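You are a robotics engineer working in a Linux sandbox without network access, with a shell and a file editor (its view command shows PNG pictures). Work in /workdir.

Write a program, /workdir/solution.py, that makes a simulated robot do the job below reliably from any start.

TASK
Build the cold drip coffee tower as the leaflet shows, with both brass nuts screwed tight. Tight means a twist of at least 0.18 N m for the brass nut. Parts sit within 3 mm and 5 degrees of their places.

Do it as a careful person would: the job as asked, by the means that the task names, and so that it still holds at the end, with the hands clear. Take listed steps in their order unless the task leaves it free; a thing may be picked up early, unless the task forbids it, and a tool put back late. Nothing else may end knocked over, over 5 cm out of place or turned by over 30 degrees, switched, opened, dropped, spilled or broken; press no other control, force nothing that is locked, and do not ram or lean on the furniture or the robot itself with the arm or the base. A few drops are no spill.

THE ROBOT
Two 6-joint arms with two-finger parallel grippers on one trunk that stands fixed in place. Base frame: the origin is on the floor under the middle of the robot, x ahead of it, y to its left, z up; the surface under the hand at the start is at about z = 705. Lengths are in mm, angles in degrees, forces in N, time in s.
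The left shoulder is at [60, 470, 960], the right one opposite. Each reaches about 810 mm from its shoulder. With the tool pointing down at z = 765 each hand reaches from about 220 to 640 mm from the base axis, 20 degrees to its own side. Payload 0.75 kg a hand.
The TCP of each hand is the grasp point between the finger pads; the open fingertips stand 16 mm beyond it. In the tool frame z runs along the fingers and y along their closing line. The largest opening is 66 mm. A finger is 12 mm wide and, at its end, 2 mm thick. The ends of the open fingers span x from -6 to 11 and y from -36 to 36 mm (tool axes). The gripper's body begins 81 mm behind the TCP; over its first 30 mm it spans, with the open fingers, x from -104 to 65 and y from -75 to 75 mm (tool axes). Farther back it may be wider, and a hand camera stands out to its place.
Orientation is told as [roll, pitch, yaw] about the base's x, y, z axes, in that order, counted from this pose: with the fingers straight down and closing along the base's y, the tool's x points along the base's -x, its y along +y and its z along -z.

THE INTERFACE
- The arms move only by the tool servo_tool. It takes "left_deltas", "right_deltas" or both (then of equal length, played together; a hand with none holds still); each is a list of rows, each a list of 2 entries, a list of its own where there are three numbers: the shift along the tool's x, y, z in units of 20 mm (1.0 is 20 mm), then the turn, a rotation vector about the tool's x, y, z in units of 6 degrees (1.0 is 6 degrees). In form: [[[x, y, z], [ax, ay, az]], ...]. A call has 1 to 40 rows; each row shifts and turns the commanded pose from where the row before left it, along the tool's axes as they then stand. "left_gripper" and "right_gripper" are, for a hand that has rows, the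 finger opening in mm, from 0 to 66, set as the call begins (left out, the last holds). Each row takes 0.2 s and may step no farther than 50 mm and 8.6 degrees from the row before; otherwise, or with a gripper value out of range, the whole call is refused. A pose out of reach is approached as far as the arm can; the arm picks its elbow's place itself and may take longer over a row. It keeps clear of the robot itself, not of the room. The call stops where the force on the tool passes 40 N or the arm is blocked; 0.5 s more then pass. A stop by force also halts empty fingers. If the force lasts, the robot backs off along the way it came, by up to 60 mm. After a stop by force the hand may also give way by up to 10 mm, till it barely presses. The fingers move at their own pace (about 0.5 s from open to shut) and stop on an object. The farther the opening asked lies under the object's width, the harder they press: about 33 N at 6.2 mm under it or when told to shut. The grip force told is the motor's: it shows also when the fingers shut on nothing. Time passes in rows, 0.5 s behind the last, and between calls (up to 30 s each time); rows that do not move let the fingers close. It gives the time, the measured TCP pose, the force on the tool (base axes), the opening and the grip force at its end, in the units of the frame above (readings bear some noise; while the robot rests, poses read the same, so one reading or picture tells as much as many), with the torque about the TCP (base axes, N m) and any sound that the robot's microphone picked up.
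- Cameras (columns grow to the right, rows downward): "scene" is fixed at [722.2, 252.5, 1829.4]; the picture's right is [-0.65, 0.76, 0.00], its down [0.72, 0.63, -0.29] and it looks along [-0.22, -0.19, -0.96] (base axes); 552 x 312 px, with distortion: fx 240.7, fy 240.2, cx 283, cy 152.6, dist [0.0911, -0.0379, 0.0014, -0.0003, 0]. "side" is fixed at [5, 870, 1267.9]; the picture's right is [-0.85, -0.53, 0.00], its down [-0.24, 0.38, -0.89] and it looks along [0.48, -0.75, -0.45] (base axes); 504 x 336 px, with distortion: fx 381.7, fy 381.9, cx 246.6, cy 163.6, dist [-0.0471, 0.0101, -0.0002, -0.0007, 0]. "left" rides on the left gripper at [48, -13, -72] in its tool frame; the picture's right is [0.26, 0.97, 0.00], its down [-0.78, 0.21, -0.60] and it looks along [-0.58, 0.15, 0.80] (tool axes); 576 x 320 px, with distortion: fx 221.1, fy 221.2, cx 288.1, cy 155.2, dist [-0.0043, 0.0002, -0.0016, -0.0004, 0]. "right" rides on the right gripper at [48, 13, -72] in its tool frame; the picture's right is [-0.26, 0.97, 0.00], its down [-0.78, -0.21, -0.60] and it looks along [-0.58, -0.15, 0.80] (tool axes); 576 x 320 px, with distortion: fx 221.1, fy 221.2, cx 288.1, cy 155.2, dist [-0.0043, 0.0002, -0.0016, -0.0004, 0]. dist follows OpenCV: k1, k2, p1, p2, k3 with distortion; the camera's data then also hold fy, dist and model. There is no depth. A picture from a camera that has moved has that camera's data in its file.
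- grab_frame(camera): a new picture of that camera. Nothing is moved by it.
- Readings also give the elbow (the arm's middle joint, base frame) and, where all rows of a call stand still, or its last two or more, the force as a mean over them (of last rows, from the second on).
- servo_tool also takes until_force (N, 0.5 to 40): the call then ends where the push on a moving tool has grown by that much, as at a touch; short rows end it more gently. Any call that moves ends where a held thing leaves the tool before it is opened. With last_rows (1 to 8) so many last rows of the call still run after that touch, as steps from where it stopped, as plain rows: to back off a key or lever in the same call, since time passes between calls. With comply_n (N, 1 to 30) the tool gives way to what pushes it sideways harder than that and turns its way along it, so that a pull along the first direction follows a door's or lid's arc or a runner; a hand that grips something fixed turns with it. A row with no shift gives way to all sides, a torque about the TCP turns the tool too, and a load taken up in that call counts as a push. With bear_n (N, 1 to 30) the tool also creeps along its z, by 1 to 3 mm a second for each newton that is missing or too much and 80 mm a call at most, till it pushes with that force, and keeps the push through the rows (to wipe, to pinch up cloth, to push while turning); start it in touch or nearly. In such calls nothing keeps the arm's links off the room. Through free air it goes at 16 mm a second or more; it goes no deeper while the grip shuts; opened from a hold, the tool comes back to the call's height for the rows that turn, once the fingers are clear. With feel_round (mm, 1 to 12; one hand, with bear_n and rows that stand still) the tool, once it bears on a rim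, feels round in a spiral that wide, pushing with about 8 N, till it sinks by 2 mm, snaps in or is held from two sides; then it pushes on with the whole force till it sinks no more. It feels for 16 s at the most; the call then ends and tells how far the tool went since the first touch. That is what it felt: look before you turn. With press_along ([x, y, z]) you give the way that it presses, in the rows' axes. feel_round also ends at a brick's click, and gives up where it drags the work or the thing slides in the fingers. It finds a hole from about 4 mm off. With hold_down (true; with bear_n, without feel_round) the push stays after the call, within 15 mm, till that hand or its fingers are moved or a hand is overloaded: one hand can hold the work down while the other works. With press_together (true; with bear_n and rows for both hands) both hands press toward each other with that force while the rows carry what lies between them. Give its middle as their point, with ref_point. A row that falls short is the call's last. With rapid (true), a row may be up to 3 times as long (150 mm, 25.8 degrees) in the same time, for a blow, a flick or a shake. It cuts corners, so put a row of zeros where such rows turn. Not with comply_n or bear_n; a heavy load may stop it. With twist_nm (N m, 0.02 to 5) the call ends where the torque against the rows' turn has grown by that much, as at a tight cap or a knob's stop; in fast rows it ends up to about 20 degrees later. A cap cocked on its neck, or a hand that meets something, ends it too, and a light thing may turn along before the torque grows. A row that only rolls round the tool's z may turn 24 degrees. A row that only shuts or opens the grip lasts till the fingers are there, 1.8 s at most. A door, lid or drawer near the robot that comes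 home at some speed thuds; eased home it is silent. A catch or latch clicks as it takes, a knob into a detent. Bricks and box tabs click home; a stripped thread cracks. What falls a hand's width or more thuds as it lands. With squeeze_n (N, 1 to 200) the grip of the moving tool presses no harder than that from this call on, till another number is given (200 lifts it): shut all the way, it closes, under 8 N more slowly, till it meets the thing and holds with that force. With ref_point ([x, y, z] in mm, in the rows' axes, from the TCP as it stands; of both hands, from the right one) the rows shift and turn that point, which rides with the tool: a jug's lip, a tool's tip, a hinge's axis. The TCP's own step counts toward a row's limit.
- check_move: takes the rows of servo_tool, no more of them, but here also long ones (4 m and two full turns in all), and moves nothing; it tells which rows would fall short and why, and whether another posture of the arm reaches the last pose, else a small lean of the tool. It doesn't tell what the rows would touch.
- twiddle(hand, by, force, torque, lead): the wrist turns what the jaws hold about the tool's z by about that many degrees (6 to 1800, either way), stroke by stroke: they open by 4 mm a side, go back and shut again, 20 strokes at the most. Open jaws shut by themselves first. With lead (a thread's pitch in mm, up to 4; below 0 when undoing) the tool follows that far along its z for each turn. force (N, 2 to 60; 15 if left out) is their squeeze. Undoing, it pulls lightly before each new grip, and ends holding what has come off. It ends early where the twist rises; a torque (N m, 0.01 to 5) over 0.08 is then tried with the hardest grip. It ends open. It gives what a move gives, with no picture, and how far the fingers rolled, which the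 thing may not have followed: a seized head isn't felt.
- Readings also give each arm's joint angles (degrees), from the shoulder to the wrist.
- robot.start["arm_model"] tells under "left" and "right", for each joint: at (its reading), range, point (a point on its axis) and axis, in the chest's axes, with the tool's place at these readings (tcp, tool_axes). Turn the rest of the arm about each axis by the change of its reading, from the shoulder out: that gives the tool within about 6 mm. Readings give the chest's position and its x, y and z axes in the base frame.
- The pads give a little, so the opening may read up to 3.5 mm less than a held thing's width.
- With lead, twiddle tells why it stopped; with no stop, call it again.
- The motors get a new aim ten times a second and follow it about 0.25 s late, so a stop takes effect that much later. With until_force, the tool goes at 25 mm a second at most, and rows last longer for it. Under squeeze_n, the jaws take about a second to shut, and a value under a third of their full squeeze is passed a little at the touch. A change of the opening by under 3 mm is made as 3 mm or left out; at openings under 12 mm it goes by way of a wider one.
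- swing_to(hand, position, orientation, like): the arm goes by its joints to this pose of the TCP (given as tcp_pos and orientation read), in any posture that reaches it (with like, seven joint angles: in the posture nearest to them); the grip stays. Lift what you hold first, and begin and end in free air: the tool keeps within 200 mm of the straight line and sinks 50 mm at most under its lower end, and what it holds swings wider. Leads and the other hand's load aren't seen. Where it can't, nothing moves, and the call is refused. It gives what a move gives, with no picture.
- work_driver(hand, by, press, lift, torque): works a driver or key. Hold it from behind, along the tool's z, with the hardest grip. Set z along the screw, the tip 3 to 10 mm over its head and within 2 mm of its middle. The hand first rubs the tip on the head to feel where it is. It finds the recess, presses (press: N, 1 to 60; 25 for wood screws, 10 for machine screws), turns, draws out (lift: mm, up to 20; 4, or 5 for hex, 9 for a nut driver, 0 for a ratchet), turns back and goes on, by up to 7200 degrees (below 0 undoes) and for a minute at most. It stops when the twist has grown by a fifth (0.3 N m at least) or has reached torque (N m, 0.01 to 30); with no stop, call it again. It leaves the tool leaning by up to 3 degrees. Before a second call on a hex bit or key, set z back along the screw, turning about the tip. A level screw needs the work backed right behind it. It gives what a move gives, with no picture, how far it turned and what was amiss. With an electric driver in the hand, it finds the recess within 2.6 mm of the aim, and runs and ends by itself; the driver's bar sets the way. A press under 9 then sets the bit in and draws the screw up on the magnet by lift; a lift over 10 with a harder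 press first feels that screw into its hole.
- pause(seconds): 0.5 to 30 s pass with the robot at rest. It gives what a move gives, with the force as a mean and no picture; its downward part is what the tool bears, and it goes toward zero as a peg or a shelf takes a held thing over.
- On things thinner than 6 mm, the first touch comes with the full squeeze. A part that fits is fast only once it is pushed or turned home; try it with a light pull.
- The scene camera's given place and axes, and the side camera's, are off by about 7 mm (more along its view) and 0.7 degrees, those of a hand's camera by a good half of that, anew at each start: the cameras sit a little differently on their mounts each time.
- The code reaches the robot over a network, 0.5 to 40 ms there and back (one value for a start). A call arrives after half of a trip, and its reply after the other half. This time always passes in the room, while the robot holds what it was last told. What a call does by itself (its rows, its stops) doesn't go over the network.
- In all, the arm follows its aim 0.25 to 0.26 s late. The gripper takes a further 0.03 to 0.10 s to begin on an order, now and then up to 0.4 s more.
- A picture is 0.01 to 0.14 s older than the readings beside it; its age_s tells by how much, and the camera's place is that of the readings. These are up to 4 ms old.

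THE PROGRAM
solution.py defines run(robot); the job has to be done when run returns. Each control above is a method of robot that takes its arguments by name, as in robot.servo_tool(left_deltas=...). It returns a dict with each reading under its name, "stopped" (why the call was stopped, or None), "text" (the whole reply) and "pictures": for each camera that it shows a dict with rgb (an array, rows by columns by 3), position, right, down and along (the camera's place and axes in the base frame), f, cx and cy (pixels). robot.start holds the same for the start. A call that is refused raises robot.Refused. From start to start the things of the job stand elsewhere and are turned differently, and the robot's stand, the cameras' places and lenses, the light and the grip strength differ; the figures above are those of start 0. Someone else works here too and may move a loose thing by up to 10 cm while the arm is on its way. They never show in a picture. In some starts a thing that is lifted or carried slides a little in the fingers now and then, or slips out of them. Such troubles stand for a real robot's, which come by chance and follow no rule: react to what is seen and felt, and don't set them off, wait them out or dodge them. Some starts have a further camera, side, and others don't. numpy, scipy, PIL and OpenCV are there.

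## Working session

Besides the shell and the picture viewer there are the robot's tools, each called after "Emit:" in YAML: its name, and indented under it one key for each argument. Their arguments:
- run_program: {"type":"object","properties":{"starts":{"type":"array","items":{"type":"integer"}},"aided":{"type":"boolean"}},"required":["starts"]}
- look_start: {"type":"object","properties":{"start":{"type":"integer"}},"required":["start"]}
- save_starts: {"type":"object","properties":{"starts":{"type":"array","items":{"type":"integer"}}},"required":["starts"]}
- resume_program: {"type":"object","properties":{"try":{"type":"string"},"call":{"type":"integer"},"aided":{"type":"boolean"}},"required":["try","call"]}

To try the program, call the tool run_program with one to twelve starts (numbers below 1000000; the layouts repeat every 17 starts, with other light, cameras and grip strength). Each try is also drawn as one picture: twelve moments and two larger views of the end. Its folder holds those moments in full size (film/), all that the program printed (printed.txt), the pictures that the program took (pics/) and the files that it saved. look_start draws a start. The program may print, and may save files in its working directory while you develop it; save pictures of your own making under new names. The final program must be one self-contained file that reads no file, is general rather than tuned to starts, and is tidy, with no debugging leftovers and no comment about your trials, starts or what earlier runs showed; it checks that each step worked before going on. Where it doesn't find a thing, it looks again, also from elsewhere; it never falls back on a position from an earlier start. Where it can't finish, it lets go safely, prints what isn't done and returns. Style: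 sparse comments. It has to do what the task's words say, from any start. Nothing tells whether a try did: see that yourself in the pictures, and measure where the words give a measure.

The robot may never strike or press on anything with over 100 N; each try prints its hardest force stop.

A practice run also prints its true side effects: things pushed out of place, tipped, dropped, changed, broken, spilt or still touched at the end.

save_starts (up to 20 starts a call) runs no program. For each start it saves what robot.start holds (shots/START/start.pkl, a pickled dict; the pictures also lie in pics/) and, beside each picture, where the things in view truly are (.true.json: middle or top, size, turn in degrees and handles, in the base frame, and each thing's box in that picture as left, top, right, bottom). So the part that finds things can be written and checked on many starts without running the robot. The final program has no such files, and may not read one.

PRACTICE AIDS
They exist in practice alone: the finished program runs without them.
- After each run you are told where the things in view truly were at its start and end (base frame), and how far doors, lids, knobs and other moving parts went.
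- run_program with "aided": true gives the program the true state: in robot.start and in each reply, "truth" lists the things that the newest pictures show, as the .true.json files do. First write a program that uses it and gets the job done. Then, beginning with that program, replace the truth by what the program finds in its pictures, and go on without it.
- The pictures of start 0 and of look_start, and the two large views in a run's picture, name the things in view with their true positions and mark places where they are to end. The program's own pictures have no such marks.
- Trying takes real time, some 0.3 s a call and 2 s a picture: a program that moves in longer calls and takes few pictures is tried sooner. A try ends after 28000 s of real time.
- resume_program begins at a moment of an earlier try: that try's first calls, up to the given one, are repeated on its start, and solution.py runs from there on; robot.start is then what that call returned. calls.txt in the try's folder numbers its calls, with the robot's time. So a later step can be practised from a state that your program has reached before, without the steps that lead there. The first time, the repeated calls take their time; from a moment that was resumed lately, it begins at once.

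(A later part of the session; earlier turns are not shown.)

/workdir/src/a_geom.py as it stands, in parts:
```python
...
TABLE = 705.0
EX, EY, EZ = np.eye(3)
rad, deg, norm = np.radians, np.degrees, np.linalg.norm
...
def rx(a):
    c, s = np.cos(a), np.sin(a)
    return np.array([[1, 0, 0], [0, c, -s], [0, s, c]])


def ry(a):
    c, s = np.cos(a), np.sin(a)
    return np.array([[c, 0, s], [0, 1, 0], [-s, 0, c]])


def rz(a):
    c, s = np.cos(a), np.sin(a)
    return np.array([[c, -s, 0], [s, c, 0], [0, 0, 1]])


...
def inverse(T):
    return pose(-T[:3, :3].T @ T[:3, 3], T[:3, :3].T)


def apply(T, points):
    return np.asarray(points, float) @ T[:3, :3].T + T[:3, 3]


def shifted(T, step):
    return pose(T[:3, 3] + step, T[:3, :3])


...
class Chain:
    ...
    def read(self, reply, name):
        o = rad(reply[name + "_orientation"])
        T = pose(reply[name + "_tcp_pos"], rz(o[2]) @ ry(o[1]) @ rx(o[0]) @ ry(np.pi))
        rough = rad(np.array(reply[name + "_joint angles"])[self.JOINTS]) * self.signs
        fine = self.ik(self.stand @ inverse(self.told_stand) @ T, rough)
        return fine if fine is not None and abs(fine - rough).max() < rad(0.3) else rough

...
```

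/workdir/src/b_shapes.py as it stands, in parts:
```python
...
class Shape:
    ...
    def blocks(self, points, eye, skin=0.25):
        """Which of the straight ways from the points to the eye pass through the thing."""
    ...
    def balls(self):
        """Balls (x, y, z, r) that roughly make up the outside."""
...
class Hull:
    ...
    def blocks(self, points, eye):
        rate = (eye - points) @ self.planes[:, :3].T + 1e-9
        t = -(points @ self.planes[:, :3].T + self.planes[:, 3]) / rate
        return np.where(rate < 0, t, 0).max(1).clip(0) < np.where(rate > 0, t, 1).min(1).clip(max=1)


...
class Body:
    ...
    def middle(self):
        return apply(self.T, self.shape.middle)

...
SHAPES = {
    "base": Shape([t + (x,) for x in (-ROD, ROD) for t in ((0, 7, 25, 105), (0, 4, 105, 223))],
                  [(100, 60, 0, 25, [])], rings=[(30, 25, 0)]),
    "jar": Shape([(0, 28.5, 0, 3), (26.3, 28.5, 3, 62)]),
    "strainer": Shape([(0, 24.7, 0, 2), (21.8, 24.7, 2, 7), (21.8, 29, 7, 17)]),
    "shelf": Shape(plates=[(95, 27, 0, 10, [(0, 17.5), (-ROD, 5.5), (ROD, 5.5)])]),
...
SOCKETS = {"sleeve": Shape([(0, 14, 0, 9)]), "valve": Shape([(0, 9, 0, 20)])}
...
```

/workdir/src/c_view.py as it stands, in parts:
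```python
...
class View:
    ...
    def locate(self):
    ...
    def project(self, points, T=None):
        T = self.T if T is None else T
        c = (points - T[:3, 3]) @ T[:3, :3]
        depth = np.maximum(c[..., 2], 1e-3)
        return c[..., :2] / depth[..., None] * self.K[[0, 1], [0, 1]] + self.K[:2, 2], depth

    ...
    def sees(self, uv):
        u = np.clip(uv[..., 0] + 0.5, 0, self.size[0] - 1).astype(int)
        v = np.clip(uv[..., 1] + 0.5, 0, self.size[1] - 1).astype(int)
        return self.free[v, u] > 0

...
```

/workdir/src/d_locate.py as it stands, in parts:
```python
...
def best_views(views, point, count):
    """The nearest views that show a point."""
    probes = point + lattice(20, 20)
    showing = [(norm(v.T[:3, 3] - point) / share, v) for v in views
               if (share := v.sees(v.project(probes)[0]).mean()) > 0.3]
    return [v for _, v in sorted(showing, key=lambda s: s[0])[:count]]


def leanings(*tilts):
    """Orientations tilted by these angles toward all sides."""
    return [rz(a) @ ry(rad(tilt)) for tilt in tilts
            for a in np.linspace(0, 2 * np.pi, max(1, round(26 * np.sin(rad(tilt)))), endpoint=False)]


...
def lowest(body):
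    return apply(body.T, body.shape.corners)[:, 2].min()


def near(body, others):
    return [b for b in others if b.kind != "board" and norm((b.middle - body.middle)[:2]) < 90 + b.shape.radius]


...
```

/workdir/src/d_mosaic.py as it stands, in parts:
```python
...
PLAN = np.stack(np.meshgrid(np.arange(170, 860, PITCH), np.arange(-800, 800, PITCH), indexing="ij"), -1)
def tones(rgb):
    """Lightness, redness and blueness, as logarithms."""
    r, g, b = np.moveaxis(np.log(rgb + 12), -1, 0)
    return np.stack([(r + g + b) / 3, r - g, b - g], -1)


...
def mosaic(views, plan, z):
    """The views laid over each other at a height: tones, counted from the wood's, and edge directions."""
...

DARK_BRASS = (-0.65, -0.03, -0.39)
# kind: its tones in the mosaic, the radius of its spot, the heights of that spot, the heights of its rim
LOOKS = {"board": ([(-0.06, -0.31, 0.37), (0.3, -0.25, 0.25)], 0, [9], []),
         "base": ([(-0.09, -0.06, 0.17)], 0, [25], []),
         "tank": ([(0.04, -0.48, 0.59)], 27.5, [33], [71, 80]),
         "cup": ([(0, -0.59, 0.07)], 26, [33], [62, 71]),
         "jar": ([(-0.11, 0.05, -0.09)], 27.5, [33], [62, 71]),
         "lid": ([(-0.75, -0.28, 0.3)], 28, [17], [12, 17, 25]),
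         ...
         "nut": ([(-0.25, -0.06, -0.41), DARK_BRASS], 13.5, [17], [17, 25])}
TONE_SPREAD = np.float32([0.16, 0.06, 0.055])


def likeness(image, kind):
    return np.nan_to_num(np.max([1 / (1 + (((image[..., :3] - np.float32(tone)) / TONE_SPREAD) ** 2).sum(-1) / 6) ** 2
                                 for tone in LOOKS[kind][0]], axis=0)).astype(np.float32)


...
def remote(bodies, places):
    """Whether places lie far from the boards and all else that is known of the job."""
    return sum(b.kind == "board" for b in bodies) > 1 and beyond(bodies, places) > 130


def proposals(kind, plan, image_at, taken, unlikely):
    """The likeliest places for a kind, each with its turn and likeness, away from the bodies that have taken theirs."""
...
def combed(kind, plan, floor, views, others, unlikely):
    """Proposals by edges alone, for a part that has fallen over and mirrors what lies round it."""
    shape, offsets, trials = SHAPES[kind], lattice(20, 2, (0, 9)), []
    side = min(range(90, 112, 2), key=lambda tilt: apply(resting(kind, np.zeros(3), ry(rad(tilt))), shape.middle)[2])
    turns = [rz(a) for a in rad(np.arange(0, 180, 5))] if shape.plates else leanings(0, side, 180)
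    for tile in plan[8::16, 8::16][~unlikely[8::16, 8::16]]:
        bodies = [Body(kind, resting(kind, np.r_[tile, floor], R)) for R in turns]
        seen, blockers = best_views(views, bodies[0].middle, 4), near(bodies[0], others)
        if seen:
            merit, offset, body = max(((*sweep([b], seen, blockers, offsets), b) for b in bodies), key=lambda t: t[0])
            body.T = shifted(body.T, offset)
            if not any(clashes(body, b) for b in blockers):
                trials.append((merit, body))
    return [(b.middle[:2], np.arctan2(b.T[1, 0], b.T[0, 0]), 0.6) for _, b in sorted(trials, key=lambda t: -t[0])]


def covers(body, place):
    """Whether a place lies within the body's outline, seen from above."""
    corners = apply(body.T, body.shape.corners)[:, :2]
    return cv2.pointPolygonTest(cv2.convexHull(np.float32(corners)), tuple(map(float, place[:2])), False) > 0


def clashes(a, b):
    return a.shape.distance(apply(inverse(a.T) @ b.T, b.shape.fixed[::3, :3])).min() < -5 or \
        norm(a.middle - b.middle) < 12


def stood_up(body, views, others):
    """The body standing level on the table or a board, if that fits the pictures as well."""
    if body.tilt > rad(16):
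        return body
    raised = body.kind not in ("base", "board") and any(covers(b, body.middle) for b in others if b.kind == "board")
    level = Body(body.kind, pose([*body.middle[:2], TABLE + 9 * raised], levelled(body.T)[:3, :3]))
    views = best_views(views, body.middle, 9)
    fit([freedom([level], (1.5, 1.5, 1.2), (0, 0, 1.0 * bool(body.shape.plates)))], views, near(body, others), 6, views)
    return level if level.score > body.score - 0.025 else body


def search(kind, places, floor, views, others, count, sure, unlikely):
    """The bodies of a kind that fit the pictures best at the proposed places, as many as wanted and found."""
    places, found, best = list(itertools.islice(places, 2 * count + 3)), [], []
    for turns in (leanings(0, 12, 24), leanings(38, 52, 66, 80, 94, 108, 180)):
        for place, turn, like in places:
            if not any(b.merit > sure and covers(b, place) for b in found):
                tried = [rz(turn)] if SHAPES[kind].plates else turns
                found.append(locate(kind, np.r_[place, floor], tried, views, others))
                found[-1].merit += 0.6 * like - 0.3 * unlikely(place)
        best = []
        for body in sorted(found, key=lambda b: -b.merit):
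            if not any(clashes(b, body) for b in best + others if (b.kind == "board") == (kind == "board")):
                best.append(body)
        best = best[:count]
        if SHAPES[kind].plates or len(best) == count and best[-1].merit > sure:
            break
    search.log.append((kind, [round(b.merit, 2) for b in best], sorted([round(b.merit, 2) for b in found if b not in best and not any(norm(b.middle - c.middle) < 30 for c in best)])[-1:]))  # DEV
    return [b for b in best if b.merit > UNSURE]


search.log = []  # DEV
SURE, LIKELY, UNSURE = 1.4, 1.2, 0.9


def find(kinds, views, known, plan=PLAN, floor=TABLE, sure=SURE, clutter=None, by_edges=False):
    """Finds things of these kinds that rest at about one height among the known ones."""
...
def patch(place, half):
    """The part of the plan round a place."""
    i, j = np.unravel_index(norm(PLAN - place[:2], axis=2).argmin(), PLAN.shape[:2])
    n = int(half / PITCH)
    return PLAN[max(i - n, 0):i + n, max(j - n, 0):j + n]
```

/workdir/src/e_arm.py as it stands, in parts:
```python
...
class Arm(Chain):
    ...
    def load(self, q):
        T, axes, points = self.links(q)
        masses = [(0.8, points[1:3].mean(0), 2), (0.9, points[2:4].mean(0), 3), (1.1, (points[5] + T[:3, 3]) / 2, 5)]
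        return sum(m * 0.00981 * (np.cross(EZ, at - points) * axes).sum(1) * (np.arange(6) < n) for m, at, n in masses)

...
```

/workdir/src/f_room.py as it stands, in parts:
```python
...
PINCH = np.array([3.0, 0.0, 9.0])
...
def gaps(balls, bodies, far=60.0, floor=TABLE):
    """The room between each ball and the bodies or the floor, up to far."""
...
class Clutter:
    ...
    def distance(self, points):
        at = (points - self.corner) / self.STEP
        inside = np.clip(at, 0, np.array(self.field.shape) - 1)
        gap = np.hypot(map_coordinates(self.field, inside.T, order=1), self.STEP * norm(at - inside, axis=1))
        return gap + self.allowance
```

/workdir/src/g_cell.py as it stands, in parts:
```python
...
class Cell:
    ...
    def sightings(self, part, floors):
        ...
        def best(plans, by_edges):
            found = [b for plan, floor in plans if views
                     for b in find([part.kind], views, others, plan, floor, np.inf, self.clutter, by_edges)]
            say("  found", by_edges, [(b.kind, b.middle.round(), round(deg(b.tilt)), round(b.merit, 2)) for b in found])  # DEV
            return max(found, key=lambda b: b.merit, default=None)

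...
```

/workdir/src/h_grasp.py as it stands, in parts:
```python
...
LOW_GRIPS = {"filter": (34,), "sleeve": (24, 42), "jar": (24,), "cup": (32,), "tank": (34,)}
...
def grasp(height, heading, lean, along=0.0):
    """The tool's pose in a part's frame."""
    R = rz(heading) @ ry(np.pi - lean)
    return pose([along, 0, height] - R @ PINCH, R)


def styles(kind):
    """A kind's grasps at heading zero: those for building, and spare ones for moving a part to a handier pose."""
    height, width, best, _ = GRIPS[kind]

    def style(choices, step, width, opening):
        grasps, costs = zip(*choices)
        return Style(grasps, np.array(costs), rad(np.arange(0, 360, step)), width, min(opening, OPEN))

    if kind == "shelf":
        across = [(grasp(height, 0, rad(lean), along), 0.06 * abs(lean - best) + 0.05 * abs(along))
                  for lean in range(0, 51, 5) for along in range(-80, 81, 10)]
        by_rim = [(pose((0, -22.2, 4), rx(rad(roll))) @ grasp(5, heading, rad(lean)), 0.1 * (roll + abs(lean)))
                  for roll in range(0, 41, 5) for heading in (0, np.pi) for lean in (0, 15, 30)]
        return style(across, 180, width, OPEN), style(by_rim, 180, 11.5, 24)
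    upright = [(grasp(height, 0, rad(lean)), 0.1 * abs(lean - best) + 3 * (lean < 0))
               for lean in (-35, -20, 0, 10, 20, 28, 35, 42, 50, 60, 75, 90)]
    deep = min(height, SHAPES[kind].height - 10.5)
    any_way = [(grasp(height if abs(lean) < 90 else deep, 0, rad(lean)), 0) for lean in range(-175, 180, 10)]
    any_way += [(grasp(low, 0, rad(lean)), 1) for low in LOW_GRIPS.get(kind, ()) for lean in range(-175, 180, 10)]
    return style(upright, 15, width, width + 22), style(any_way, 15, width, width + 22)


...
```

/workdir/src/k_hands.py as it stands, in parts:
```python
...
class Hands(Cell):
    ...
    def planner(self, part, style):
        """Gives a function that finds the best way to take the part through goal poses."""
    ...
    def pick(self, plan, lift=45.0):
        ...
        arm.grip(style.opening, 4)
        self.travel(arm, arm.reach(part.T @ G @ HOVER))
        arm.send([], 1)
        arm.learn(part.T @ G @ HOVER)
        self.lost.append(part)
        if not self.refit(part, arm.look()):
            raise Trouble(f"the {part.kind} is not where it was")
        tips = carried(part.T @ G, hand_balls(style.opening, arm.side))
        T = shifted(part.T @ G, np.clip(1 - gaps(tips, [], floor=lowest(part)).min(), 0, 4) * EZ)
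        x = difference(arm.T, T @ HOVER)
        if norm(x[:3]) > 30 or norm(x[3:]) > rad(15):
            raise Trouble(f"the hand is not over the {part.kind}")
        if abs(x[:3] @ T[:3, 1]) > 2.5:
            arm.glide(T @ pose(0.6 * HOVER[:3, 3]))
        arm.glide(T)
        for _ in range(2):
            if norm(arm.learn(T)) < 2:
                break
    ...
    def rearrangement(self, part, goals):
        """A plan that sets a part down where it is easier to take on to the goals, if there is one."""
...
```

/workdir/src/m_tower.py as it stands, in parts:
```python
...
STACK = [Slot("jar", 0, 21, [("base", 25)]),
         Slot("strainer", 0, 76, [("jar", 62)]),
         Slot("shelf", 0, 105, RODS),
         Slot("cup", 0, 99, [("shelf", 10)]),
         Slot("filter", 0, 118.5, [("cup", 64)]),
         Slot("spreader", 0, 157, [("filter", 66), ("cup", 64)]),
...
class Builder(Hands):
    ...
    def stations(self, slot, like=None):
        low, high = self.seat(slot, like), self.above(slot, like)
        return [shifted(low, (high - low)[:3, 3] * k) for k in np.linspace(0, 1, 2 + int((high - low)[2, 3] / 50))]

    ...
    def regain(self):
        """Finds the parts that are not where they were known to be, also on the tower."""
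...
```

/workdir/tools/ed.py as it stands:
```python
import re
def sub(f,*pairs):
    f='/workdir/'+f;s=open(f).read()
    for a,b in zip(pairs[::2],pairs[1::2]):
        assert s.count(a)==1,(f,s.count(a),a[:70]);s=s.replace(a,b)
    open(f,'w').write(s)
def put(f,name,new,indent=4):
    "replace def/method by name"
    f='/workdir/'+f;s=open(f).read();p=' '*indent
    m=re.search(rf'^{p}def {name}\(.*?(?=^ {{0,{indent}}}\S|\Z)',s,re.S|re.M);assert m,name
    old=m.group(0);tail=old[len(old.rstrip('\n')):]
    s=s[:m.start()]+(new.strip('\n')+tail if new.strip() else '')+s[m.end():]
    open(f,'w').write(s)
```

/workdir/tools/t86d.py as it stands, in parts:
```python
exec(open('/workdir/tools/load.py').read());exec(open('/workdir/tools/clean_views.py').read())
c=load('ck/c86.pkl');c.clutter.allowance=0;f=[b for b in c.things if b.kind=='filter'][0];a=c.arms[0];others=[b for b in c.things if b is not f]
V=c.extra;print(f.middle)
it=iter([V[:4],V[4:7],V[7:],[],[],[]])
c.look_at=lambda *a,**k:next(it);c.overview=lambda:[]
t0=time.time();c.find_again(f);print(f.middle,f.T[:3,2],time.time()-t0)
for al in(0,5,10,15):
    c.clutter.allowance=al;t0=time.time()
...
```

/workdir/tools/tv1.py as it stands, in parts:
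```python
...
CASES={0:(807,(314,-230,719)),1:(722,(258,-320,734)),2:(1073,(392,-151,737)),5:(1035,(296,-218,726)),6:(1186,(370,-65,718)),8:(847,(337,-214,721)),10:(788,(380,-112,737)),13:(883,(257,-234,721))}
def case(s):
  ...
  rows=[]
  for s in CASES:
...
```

View /workdir/v/a.png

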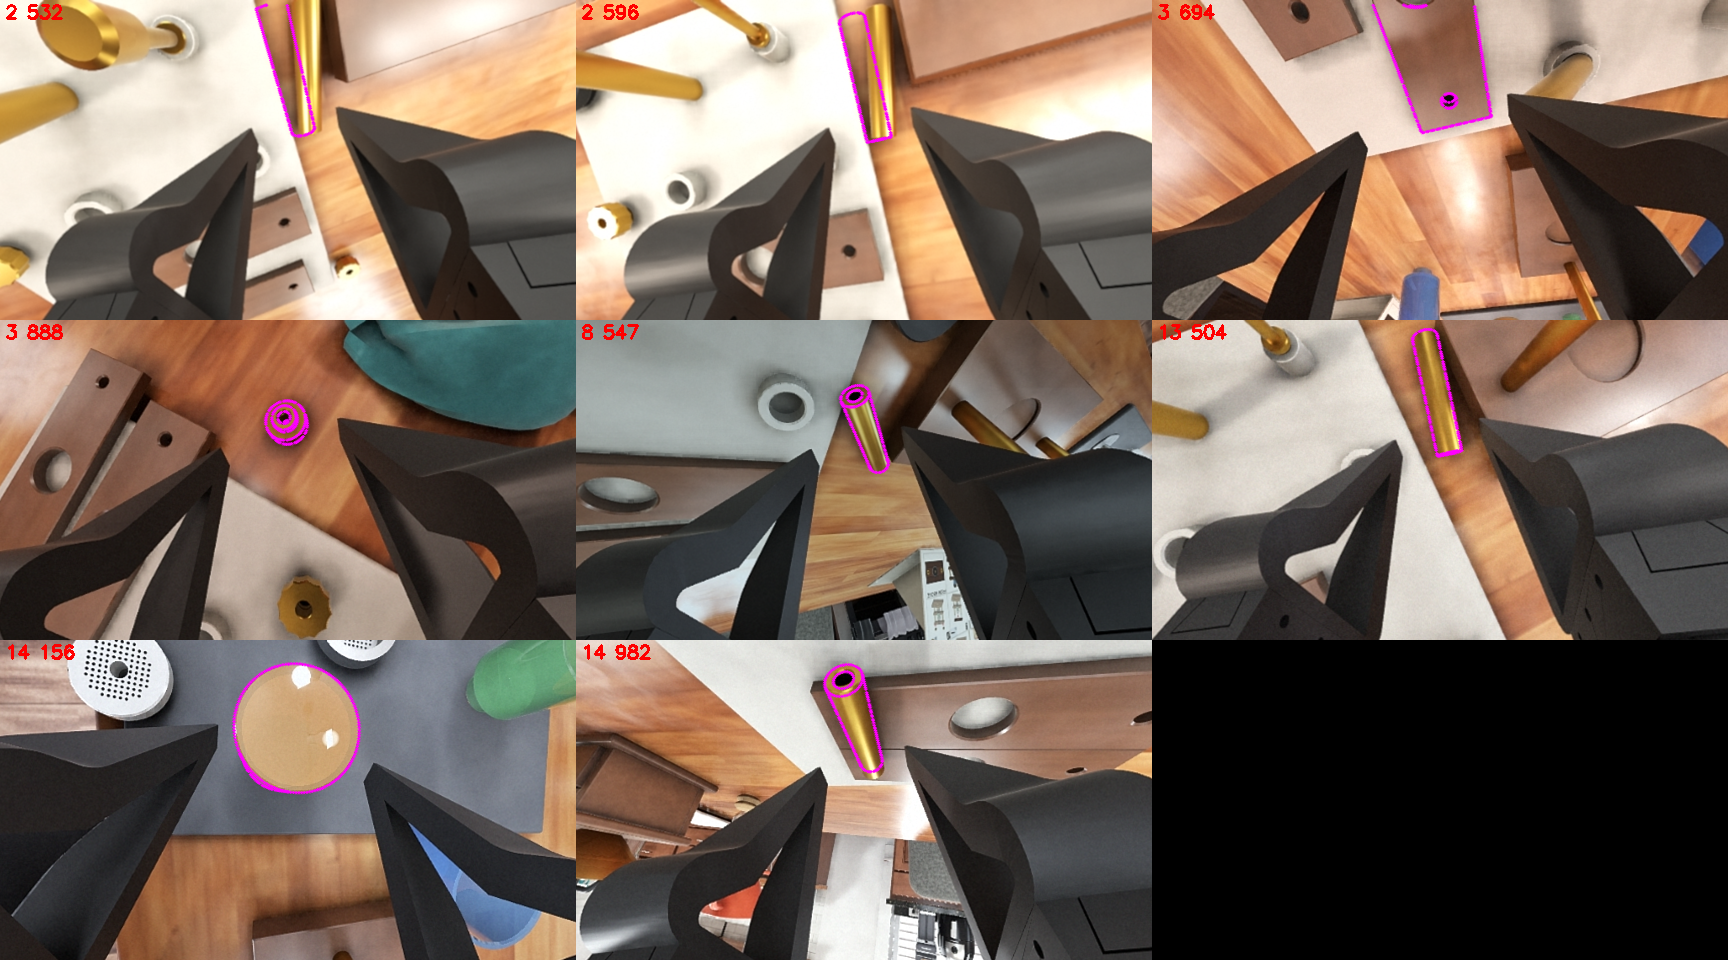

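```bash
cd /workdir && python - <<'E'
exec(open('tools/ed.py').read())
sub('src/d_mosaic.py','''def likeness(image, kind):
    return np.nan_to_num(np.max([1 / (1 + (((image[..., :3] - np.float32(tone)) / TONE_SPREAD) ** 2).sum(-1) / 6) ** 2
                                 for tone in LOOKS[kind][0]], axis=0)).astype(np.float32)
''','''def likeness(image, kind, more=()):
    return np.nan_to_num(np.max([1 / (1 + (((image[..., :3] - np.float32(tone)) / TONE_SPREAD) ** 2).sum(-1) / 6) ** 2
                                 for tone in [*LOOKS[kind][0], *more]], axis=0)).astype(np.float32)


def colouring(body, views, others):
    """How well what the views show of a body agrees with its kind's tones."""
    points, shown = apply(body.T, body.shape.balls()[:, :3]), [np.zeros((0, 3))]
    for view in best_views(views, body.middle, 6):
        uv = view.project(points)[0]
        keep = view.sees(uv)
        for other in near(body, others) + view.hidden:
            keep[keep] = ~other.blocks(points[keep], view.T[:3, 3])
        u, v = uv[keep].round().astype(int).T
        shown.append(tones(view.smooth[v, u]) - view.chain.wood)
    shown = np.vstack(shown)
    return float(likeness(np.median(shown, 0), body.kind, CLOSE_TONES.get(body.kind, ()))) ** 0.5 if len(shown) else 0
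''','''TONE_SPREAD = np''','''# Further tones from close by; the filter's underside mirrors the table.
CLOSE_TONES = {"sleeve": [BRASS], "valve": [BRASS], "nut": [BRASS], "filter": [(-0.05, -0.12, 0.16)]}
TONE_SPREAD = np''','DARK_BRASS = (-0.65, -0.03, -0.39)','BRASS, DARK_BRASS = (-0.12, -0.06, -0.43), (-0.65, -0.03, -0.39)',
'''leanings(0, side, 180)''','''leanings(0, side, 180)
    turns += leanings(75, 105) * (kind in SOCKETS)''',
'np.arctan2(b.T[1, 0], b.T[0, 0]), 0.6) for','np.arctan2(b.T[1, 0], b.T[0, 0]), 0) for')
put('src/d_mosaic.py','search','''def search(kind, places, floor, views, others, count):
    """The bodies of a kind that fit the pictures best at the proposed places, as many as wanted and found."""
    places, found = list(itertools.islice(places, 2 * count + 3)), []
    for turns in WAYS_UP:
        for place, turn, like in places:
            if not any(b.merit > SURE and covers(b, place) for b in found):
                tried = [rz(turn)] if SHAPES[kind].plates else turns
                found.append(locate(kind, np.r_[place, floor], tried, views, others))
                found[-1].merit += 0.6 * like - 0.3 * remote(others, place)
        best = []
        for body in sorted(found, key=lambda b: -b.merit):
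            if not any(clashes(b, body) for b in best + others if (b.kind == "board") == (kind == "board")):
                best.append(body)
        best = best[:count]
        if SHAPES[kind].plates or len(best) == count and best[-1].merit > SURE:
            break
    return [b for b in best if b.merit > UNSURE]
''',0)
put('src/d_mosaic.py','find','''def find(kinds, views, known):
    """Finds things of these kinds on the table among the known ones."""
    image_at = functools.cache(lambda z: mosaic(views, PLAN, TABLE + z))
    found = []
    for kind in [kind for kind in LOOKS if kind in kinds]:
        others = known + found
        places = proposals(kind, PLAN, image_at, others, remote(others, PLAN))
        found += search(kind, places, views, others, kinds.count(kind))
    for k, body in enumerate(found):
        others = known + found[:k] + found[k + 1:]
        finer = locate(body.kind, np.r_[body.middle[:2], TABLE], [body.T[:3, :3]], views, others, 4)
        found[k] = stood_up(finer, views, others)
        found[k].merit = body.merit
    return found


def refind(kind, views, others, plan, floor, clutter, by_edges):
    """The body that best shows a lost part, any way up, resting at about this height; or None."""
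    def located(place, turns, half=12):
        body = locate(kind, np.r_[place[:2], floor], turns, views, others, half)
        body.merit += 0.6 * colouring(body, views, others) - 0.3 * (remote(others, place) | clutter.covers(place[:2]))
        return [body] * (not any(clashes(b, body) for b in others if b.kind != "board"))

    if by_edges:
        places = combed(kind, plan, floor, views, others, clutter.covers(plan))
    else:
        places = proposals(kind, plan, functools.cache(lambda z: mosaic(views, plan, floor + z)),
                           others if floor == TABLE else [], remote(others, plan) | clutter.covers(plan))
    found = [body for place, turn, _ in itertools.islice(places, 5)
             for turns in ([[rz(turn)]] if SHAPES[kind].plates else WAYS_UP) for body in located(place, turns)]
    if not found:
        return None
    best = max(found, key=lambda b: b.merit)
    R = best.T[:3, :3]
    found += located(best.middle, [R], 4)
    if kind in SOCKETS and best.tilt > rad(30):
        # A long part on its side fits nearly as well when slid along its axis or turned end for end.
        for along, turn in itertools.product(range(-42, 43, 14), (R, R @ rx(np.pi))):
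            found += located(best.middle + along * R[:, 2], [turn], 8)
    best = max(found, key=lambda b: b.merit)
    body = stood_up(best, views, others) if floor == TABLE else best
    body.merit, body.floor = best.merit, floor
    return body if body.merit > UNSURE else None
''',0)
sub('src/d_mosaic.py','def search(kind, places, floor, views','def search(kind, places, views','found.append(locate(kind, np.r_[place, floor], tried','found.append(locate(kind, np.r_[place, TABLE], tried',
'search.log = []  # DEV\nSURE, LIKELY, UNSURE = 1.4, 1.2, 0.9\n','SURE, LIKELY, UNSURE = 1.4, 1.2, 0.9\nWAYS_UP = leanings(0, 12, 24), leanings(38, 52, 66, 80, 94, 108, 180)\n')
sub('src/g_cell.py','''            found = [b for plan, floor in plans if views
                     for b in find([part.kind], views, others, plan, floor, np.inf, self.clutter, by_edges)]
''','''            found = [refind(part.kind, views, others, *plan, self.clutter, by_edges) for plan in plans if views]
            found = [body for body in found if body is not None]
''')
sub('src/h_grasp.py','''    upright = [(grasp(height, 0''','''    leans = range(-175, 180, 10)
    upright = [(grasp(height, 0''','''    deep = min(height, SHAPES[kind].height - 10.5)
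    any_way = [(grasp(height if abs(lean) < 90 else deep, 0, rad(lean)), 0) for lean in range(-175, 180, 10)]
    any_way += [(grasp(low, 0, rad(lean)), 1) for low in LOW_GRIPS.get(kind, ()) for lean in range(-175, 180, 10)]
''','''    if kind == "valve":
        by_shaft = [(grasp(low, 0, rad(lean)), 0) for low in (10, 37, 53, 69) for lean in leans]
        return style(upright, 15, width, width + 22), style(by_shaft, 15, 7.5, 24)
    deep = min(height, SHAPES[kind].height - 10.5)
    any_way = [(grasp(height if abs(lean) < 90 else deep, 0, rad(lean)), 0) for lean in leans]
    any_way += [(grasp(low, 0, rad(lean)), 1) for low in LOW_GRIPS.get(kind, ()) for lean in leans]
''')
sub('src/k_hands.py','''        T = shifted(part.T @ G, np.clip(1 - gaps(tips, [], floor=lowest(part)).min(), 0, 4) * EZ)
''','''        clearance = min(1.5 * len(self.tried) - 0.5, 4)
        T = shifted(part.T @ G, np.clip(clearance - gaps(tips, [], floor=lowest(part)).min(), 0, 4) * EZ)
''')
E
cat > tools/tv4.py <<'E'
exec(open('/workdir/tools/tv1.py').read())
for s in list(CASES)[int(sys.argv[1])::2]:
    V,O,p,f=case(s);c=load(f);a=[a for a in c.arms if a.held][0];part=a.held;part.T=a.T@a.hold;a.held=None;c.lost=[part]
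    for b in c.things:
        if b.kind=='done' and b.shape is SHAPES['sleeve']: pass
    first=V[:4];it=iter([first]+[V[4:]]+[[]]*9);c.look_at=lambda *a,**k:next(it);c.overview=lambda:[]
    for v in V: v.chain.wood=a.wood if not hasattr(v.chain,'wood') else v.chain.wood
    for x in c.arms: x.told=x.parking-x.offsets
    t0=time.time();say=lambda *a:None
    try: c.regain()
    except Trouble as t: print(t)
    t1=time.time();goals=c.stations(STACK[12]);pl=c.planner(part,styles('valve')[0])(goals);d=c.rearrangement(part,goals)
    print(s,'found',part.middle.round(),part.T[:3,2],'true',p,'cpu',round(t1-t0),'| direct',round(pl.merit,1),'detour',d and (round(float(d.merit),1),d.style.width,apply(d.grasp,PINCH).round(),(part.T@d.grasp)[:3,2]),round(time.time()-t1),flush=True)
E
time (timeout 500 python tools/tv4.py 0 & timeout 500 python tools/tv4.py 1; wait); python tools/t86d.py
```

```text
0 found [ 314. -229.  714.] [-0.97 -0.24  0.01] true [ 314. -230.  719.] cpu 18 | direct -99 detour (6.6, 7.5, array([ 0.,  0., 69.]), array([ 0.14, -0.23, -0.96])) 2
1 found [ 242. -371.  723.] [-0.1  -0.99 -0.13] true [ 258. -320.  734.] cpu 167 | direct -0.1 detour (2.0, 7.5, array([-0.,  0., 37.]), array([-0.26, -0.28, -0.92])) 4
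5 found [ 295. -210.  717.] [-0.17 -0.98  0.04] true [ 296. -218.  726.] cpu 16 | direct 0.5 detour (3.4, 7.5, array([ 0.,  0., 69.]), array([ 0.01,  0.05, -1.  ])) 2
8 found [348. -69. 784.] [ 0.01 -0.01 -1.  ] true [ 337. -214.  721.] cpu 51 | direct -99 detour (3.1, 7.5, array([ 0.,  0., 10.]), array([-0.64,  0.64, -0.43])) 3
13 found [ 330. -124.  719.] [ 0.98 -0.21 -0.01] true [ 257. -234.  721.] cpu 17 | direct 3.3 detour (3.5, 7.5, array([ 0.,  0., 53.]), array([ 0.01,  0.51, -0.86])) 5
2 found [ 392. -143.  737.] [ 0.11  0.99 -0.06] true [ 392. -151.  737.] cpu 302 | direct -99 detour (10.4, 7.5, array([ 0.,  0., 37.]), array([-0.23,  0.23, -0.95])) 7
[634.52 400.35 748.33]
   found False [('filter', array([529., 380., 725.]), 92, np.float64(0.95))]
   found False []
   found True [('filter', array([624., 474., 717.]), 105, np.float64(1.5))]
   found True [('filter', array([624., 474., 717.]), 105, np.float64(1.49))]
[624.24 473.63 716.84] [ 0.79  0.56 -0.26] 26.48959183692932
0 3.0873172446725943 39 (np.float64(3.0873172446725943), array([445.89, 343.47, 737.  ]), array([-0.71, -0.71,  0.  ]), array([ 0.63,  0.24, -0.74])) 0.7837812900543213
5 5.451733120717945 69 (np.float64(5.451733120717945), array([445.89, 343.47, 737.  ]), array([-0.71, -0.71,  0.  ]), array([ 0.63,  0.43, -0.65])) 1.246192455291748
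10 8.223050935727468 69 (np.float64(8.223050935727468), array([445.89, 343.47, 737.  ]), array([-0.71, -0.71,  0.  ]), array([ 0.63,  0.43, -0.65])) 2.1471657752990723
15 8.229020301527346 69 (np.float64(7.779595248226811), array([399.22, 296.8 , 737.  ]), array([0.71, 0.71, 0.  ]), array([ 0.53,  0.35, -0.77])) 2.758910894393921
real	8m20.021s
user	11m56.787s
sys	0m0.540s
```

```bash
cd /workdir && python - <<'E'
exec(open('tools/ed.py').read())
sub('src/d_mosaic.py','''        return [body] * (not any(clashes(b, body) for b in others if b.kind != "board"))
''','''        return [body] * (not any(clashes(b, body) or inside(b, body) for b in near(body, others)))
''','''    R = best.T[:3, :3]
    found += located(best.middle, [R], 4)
    if kind in SOCKETS and best.tilt > rad(30):
        # A long part on its side fits nearly as well when slid along its axis or turned end for end.
        for along, turn in itertools.product(range(-42, 43, 14), (R, R @ rx(np.pi))):
            found += located(best.middle + along * R[:, 2], [turn], 8)
''','''    found += located(best.middle, [best.T[:3, :3]], 4)
    if kind in SOCKETS and best.tilt > rad(30):
        # A long part on its side fits nearly as well when slid along its axis or turned end for end.
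        axis = best.T[:3, 2]
        for along, end in itertools.product(range(-56, 57, 14), (0, np.pi)):
            turns = [rz(np.arctan2(axis[1], axis[0]) + end + rad(a)) @ ry(rad(tilt))
                     for a in (-7, 0, 7) for tilt in range(66, 115, 8)]
            found += located(best.middle + along * axis, turns, 8)
''','''def stood_up(''','''def inside(a, b):
    return (a.shape.distance(apply(inverse(a.T) @ b.T, b.shape.balls()[:, :3])) < -2).mean() > 0.4


def stood_up(''')
E
cat > tools/tv5.py <<'E'
exec(open('/workdir/tools/tv1.py').read())
for s in list(CASES)[int(sys.argv[1])::2]:
    V,O,p,f=case(s);c=load(f);a=[a for a in c.arms if a.held][0];part=a.held;last=apply(a.T@a.hold,part.shape.middle);O=[b for b in c.things if b is not part]
    for name,W,pl in(('first',V[:4],patch(last,220)),('close',V,patch(p,100))):
        t0=time.time();b=refind('valve',W,O,pl,TABLE+22*(p[2]>735),c.clutter,False)
        print(s,name,b and (b.middle.round(),b.T[:3,2],round(float(b.merit),2),round(colouring(b,W,O),2)),'true',p,round(time.time()-t0),flush=True)
E
time (timeout 200 python tools/tv5.py 0 & timeout 200 python tools/tv5.py 1; wait)
```

```text
0 first (array([ 375., -274.,  760.]), array([0.38, 0.03, 0.92]), 1.09, 0.94) true [ 314. -230.  719.] 7
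1 first (array([ 305., -332.,  740.]), array([-0.91, -0.2 , -0.36]), 1.11, 0.88) true [ 258. -320.  734.] 10
0 close (array([ 314., -230.,  718.]), array([-0.96, -0.24, -0.11]), 1.46, 0.91) true [ 314. -230.  719.] 17
1 close (array([ 251., -318.,  734.]), array([-0.24, -0.93, -0.28]), 1.4, 0.79) true [ 258. -320.  734.] 16
2 first (array([ 398., -260.,  779.]), array([-0.  ,  0.05, -1.  ]), 0.97, 0.94) true [ 392. -151.  737.] 9
5 first (array([ 294., -210.,  712.]), array([-0.19, -0.98, -0.  ]), 1.18, 0.96) true [ 296. -218.  726.] 9
5 close (array([ 296., -216.,  725.]), array([ 0.17,  0.93, -0.31]), 1.42, 0.81) true [ 296. -218.  726.] 17
2 close (array([ 392., -143.,  737.]), array([ 0.11,  0.99, -0.06]), 1.45, 0.95) true [ 392. -151.  737.] 19
6 first (array([ 296., -292.,  753.]), array([ 0.42, -0.01,  0.91]), 0.94, 0.93) true [370. -65. 718.] 3
8 first (array([ 382., -127.,  757.]), array([0.3 , 0.19, 0.94]), 0.98, 0.76) true [ 337. -214.  721.] 5
6 close (array([369., -61., 717.]), array([-0.86, -0.5 ,  0.09]), 1.23, 0.77) true [370. -65. 718.] 17
8 close (array([ 405., -107.,  724.]), array([-0.74, -0.67,  0.1 ]), 1.22, 0.77) true [ 337. -214.  721.] 16
10 first None true [ 380. -112.  737.] 5
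13 first (array([ 332., -124.,  720.]), array([-0.97,  0.19,  0.13]), 1.14, 0.8) true [ 257. -234.  721.] 9
10 close (array([ 379., -112.,  737.]), array([ 0.23,  0.97, -0.07]), 1.19, 0.67) true [ 380. -112.  737.] 13
13 close (array([ 264., -233.,  721.]), array([ 0.14, -0.99,  0.  ]), 1.4, 0.95) true [ 257. -234.  721.] 11
real	1m33.599s
user	2m56.076s
sys	0m0.379s
```

```bash
cd /workdir && ls && wc -l src/* && cat final.sh && cat mk.sh
```

```text
ck
dev
final.sh
mk.sh
pics
runs
shots
sol_035.py
solution.py
src
src_old10
src_old4
src_old5
src_old6
src_old7
src_old8
src_old9
start0
tools
v
   206 src/a_geom.py
   177 src/b_shapes.py
   177 src/c_view.py
   128 src/d_fit.py
    82 src/d_locate.py
   271 src/d_mosaic.py
   205 src/e_arm.py
   116 src/f_room.py
   238 src/g_cell.py
    83 src/h_grasp.py
   205 src/k_hands.py
   549 src/m_tower.py
     9 src/y_run.py
  2446 total
#!/bin/sh
cd /workdir && cat src/[a-y]_*.py | python -c "
import sys,re
t=sys.stdin.read()
t=t.replace('        self.go_on()  # DEV\n\n','')
t=''.join(l for l in t.splitlines(True) if not l.rstrip().endswith('# DEV'))
compile(t,'s','exec');open('solution.py','w').write(t)"
#!/bin/sh
# usage: mk.sh [dev files...]  -> solution.py
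cd /workdir && cat src/[a-y]_*.py "$@" > solution.py && python -c "compile(open('solution.py').read(),'s','exec')"
```

```bash
cd /workdir && cat src/g_cell.py
```

```text
# ---------------------------------------------------------------- the two arms in the room

class Cell:
    """The arms, what is known of the room, and moves that keep clear of it."""

    def __init__(self, robot):
        self.arms = []
        self.arms += [Arm(robot, name, self.arms) for name in ("left", "right")]
        self.things, self.fixtures, self.views = [], list(TRUNK), []
        self.lost, self.tried, self.clutter = [], [], None

    def other(self, arm):
        return self.arms[arm is self.arms[0]]

    def obstacles(self, *leave):
        held = [arm.held for arm in self.arms]
        return [b for b in self.things + self.fixtures if b not in leave and b not in held]

    def outfit(self, arm):
        """The balls of the hand and of what it holds."""
        hand = hand_balls(arm.opening, arm.side)
        return hand if arm.held is None else np.vstack([hand, carried(arm.hold, arm.held.shape.balls())])

    def room(self, arm, postures, hand, bodies, both=True):
        """The least gap in each posture; to the other arm it counts 25 mm less."""
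        balls = np.array([arm_balls(arm, q, hand) for q in postures])
        least = gaps(balls, bodies).min(1)
        if both:
            other = self.other(arm)
            theirs = arm_balls(other, other.q, self.outfit(other))[::2]
            for k, mine in enumerate(balls[:, ::2]):
                least[k] = min(least[k], apart(mine, theirs) - 25)
        return least

    def route(self, arm, start, goal, margin=18.0):
        """Postures that lead to the goal through free air."""
        hand, bodies = self.outfit(arm), self.obstacles()
        ends = self.room(arm, [start, goal], hand, bodies)
        lever = np.array([500, 500, 450, 200, 220, 110.0])

        def free(a, b):
            qs = np.linspace(a, b, int(norm((b - a) * lever) / 14) + 2)
            needs = [gap - 1.5 + 0.08 * norm((qs - q) * lever, axis=1) for q, gap in zip((start, goal), ends)]
            return (self.room(arm, qs, hand, bodies) >= np.minimum(*needs).clip(max=margin)).all()

        if free(start, goal):
            return [goal]
        nodes = []
        for q, up, back in itertools.product((start, goal), (0, 40, 90, 160, 240), (0, 50, 120)):
            T = arm.fk(q)
            ways = unit((arm.shoulder - T[:3, 3]) * [1, 1, 0]), -T[:3, 2] * [1, 1, 0]
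            nodes += [arm.ik(shifted(T, up * EZ + back * way)) for way in ways[:1 + (back > 0)]]
        for share in DICE.uniform(0, 1, 50):
            nodes.append(start + (goal - start) * share + rad([0, -20, 5, 0, 0, 0]) + DICE.normal(size=6) * rad(14))
        nodes = [q for q in nodes if q is not None and arm.slack(q) > 0]
        nodes = [q for q, gap in zip(nodes, self.room(arm, nodes, hand, bodies)) if gap > margin]
        nodes = np.array([start, goal] + nodes)
        costs, known = norm((nodes[:, None] - nodes) * lever, axis=2) + 40, set()
        costs[0, 1] = costs[1, 0] = np.inf
        for _ in range(400):
            before = dijkstra(costs, indices=0, return_predecessors=True)[1]
            if before[1] < 0:
                break
            path = [1]
            while path[0]:
                path.insert(0, before[path[0]])
            for edge in zip(path, path[1:]):
                if edge not in known and not free(*nodes[list(edge)]):
                    costs[edge] = costs[edge[::-1]] = np.inf
                    break
                known.add(edge)
            else:
                return list(nodes[path[1:]])
        raise Trouble(f"the {arm.name} arm finds no free way")

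    def raised(self, arm, q):
        """The posture lifted till the hand and its load clear all that may stand on the table."""
        T, balls = arm.fk(q), self.outfit(arm)
        up = TABLE + 125 - (apply(T, balls[:, :3])[:, 2] - balls[:, 3]).min()
        high = arm.ik(shifted(T, up * EZ))
        usable = up > 15 and high is not None and arm.slack(high) > 0
        return high if usable and self.room(arm, [high], balls, self.obstacles())[0] > 18 else q

    def travel(self, arm, goal):
        if arm.astray():
            say("    astray")  # DEV
            arm.anchor()
        stops = [arm.q, goal]
        if norm((arm.fk(goal) - arm.T)[:2, 3]) > 110:
            stops[1:1] = [self.raised(arm, q) for q in stops]
        arm.follow([q for a, b in zip(stops, stops[1:]) if (a != b).any() for q in self.route(arm, a, b)] or [goal])

    def park(self, arm):
        if not arm.parked:
            self.travel(arm, arm.parking)
            arm.anchor()

    def withdraw(self, arm):
        """Takes a hand from wherever it starts to its parking place, high over the table."""
        with contextlib.suppress(Trouble):
            arm.anchor()
        up, inward = max(1010 - arm.T[2, 3], 0) * EZ, unit((arm.shoulder - arm.T[:3, 3]) * [1, 1, 0])
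        lifted = [arm.ik(shifted(arm.T, up + back * inward)) for back in range(0, 200, 25)]
        with contextlib.suppress(Trouble):
            arm.follow([q for q in lifted if q is not None and arm.slack(q) > 0][:1] + [arm.parking])
        arm.anchor()

    def survey(self):
        """Looks over the table with both hands and calibrates the arms on those pictures."""
        for arm in self.arms:
            self.withdraw(arm)
        for arm in self.arms:
            for place in SURVEY:
                with contextlib.suppress(Trouble):
                    arm.follow([arm.ik(arm.hand_pose(*place))], rest=2)
                self.views.append(arm.look())
            arm.follow([arm.parking])
        calibrate(self.arms, self.views)
        for arm in self.arms:
            arm.anchor()
            arm.wood = wood_tone([view for view in self.views if view.chain is arm])

    def overview(self):
        """New pictures of the whole table."""
        views = []
        for arm in self.arms:
            if arm.held is None:
                self.park(self.other(arm))
                arm.grip(OPEN, 1)
                for place in SURVEY:
                    T = arm.hand_pose(*place)
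                    views += self.look_from(arm, [arm.ik(shifted(T, up * EZ)) for up in (-20, 30, 80)])
        return views

    def look_from(self, arm, postures):
        """A picture from the first of these postures that can be reached, if any."""
        for q in postures:
            if q is not None and arm.slack(q) > 0 and self.room(arm, [q], self.outfit(arm), self.obstacles())[0] > 25:
                try:
                    route = self.route(arm, arm.q, q)
                except Trouble:
                    continue
                arm.follow(route, rest=2)
                return [arm.look()]
        return []

    def look_at(self, point, distance=260, elevations=(58, 75, 42)):
        """Pictures of a place from four sides, taken by the nearer free hand."""
        arm = min((arm for arm in self.arms if arm.held is None), key=lambda arm: norm(arm.shoulder - point))
        if self.other(arm).held is None:
            self.park(self.other(arm))
        arm.grip(OPEN, 1)
        views, home = [], np.arctan2(*(arm.shoulder - point)[1::-1])
        for azimuth in home + rad([-90, 0, 90, 180]):
            aside = np.array(list(itertools.product(rad([0, -35, 35]), rad(elevations))))
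            directions = [heading_to(azimuth + a, e) for a, e in aside]
            posts = [(abs(aside[k] - aside[0]).sum() + more / 200 + 0.3 * abs(q - arm.q).sum() + abs(q[3]) / 2, q)
                     for more in (0, 70) for q, k, gap in viewpoints(self, arm, point, directions, distance + more)
                     if gap > 30]
            views += self.look_from(arm, [q for _, q in sorted(posts, key=lambda p: p[0])[:3]])
        for view in views:
            view.hidden = hand_solids(self.other(arm))
        return views

    def chart(self):
        """Maps what stands in the way besides the things of the job."""
        self.clutter = Clutter(self.views, self.things)
        sockets = [Body("socket", b.T, SOCKETS[b.kind]) for b in self.things if b.kind in SOCKETS and b.tilt < rad(8)]
        self.fixtures = TRUNK + sockets + [Body("clutter", np.eye(4), self.clutter)]

    def seek(self, kinds):
        """Finds things of these kinds on the table and looks closer at those in doubt."""
        found = find(kinds, self.views, self.things)
        say("  seek", [(b.kind, b.middle.round(), round(deg(b.tilt)), round(b.merit, 2)) for b in found if len(kinds) < 5 or b.merit < 1.5])  # DEV
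        self.things += found
        self.chart()
        doubtful = [b for b in found if b.merit <= SURE]
        for body in doubtful:
            self.views += self.look_at(body.middle)
        self.things = [b for b in self.things if b not in doubtful]
        self.things += [b for b in find([b.kind for b in doubtful], self.views, self.things) if b.merit > LIKELY]
        say("  again", [(b.kind, b.middle.round(), round(deg(b.tilt)), round(b.merit, 2)) for b in self.things if b not in found])  # DEV

    def take_stock(self, kinds):
        """Finds all the things and what else stands in the way."""
        for attempt in range(3):
            missing = list((collections.Counter(kinds) - collections.Counter(b.kind for b in self.things)).elements())
            if set(missing) <= {"board"} and attempt:
                break
            if attempt == 2:
                raise Trouble("not found: " + ", ".join(missing))
            self.views += self.overview() if attempt else []
            self.seek(missing)
        self.chart()
        self.views = [next(view for view in self.views if view.chain is arm) for arm in self.arms]

    def sightings(self, part, floors):
        """Ever wider searches for a part, by its tones and by its edges; each guess is checked from close by."""
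        others, last, r = [b for b in self.things if b is not part], part.middle, part.shape.radius

        def best(plans, by_edges):
            found = [refind(part.kind, views, others, *plan, self.clutter, by_edges) for plan in plans if views]
            found = [body for body in found if body is not None]
            say("  found", by_edges, [(b.kind, b.middle.round(), round(deg(b.tilt)), round(b.merit, 2)) for b in found])  # DEV
            return max(found, key=lambda b: b.merit, default=None)

        views = self.look_at(np.r_[last[:2], np.mean([TABLE, *floors]) + 30])
        for plan in (patch(last, 170 + r), PLAN):
            if plan is PLAN:
                views += self.overview()
            for by_edges in (False, True):
                guess = best([(plan, TABLE)] + [(patch(last, 130), floor) for floor in floors], by_edges)
                if guess is not None:
                    part.T = guess.T
                    views += self.look_at(guess.middle, 165 + r, (45, 58, 32))
                    heights = [floor for floor in (TABLE, *floors) if abs(floor - guess.floor) < 40]
                    guess = best([(patch(guess.middle, 50 + r), floor) for floor in heights], by_edges)
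                keep(views, [guess] * (guess is not None), others)  # DEV
                if guess is not None:
                    yield guess

    def find_again(self, part, floors=()):
        """Looks for a part near where it was last, on the table or at these heights, then over the whole table."""
        last, guesses = part.T, []
        for guess in self.sightings(part, floors):
            guesses.append(guess)
            if guess.merit > LIKELY:
                break
        guess = max(guesses, key=lambda b: b.merit, default=None)
        if guess is None or guess.merit < 1:
            part.T = last
            raise Trouble(f"the {part.kind} is nowhere to be seen")
        part.T = guess.T
        if part.kind in ("sleeve", "shelf") and part.T[2, 2] < 0:
            part.T = part.T @ pose(2 * part.shape.middle, rx(np.pi))
        self.clutter.fence(self.things)
```

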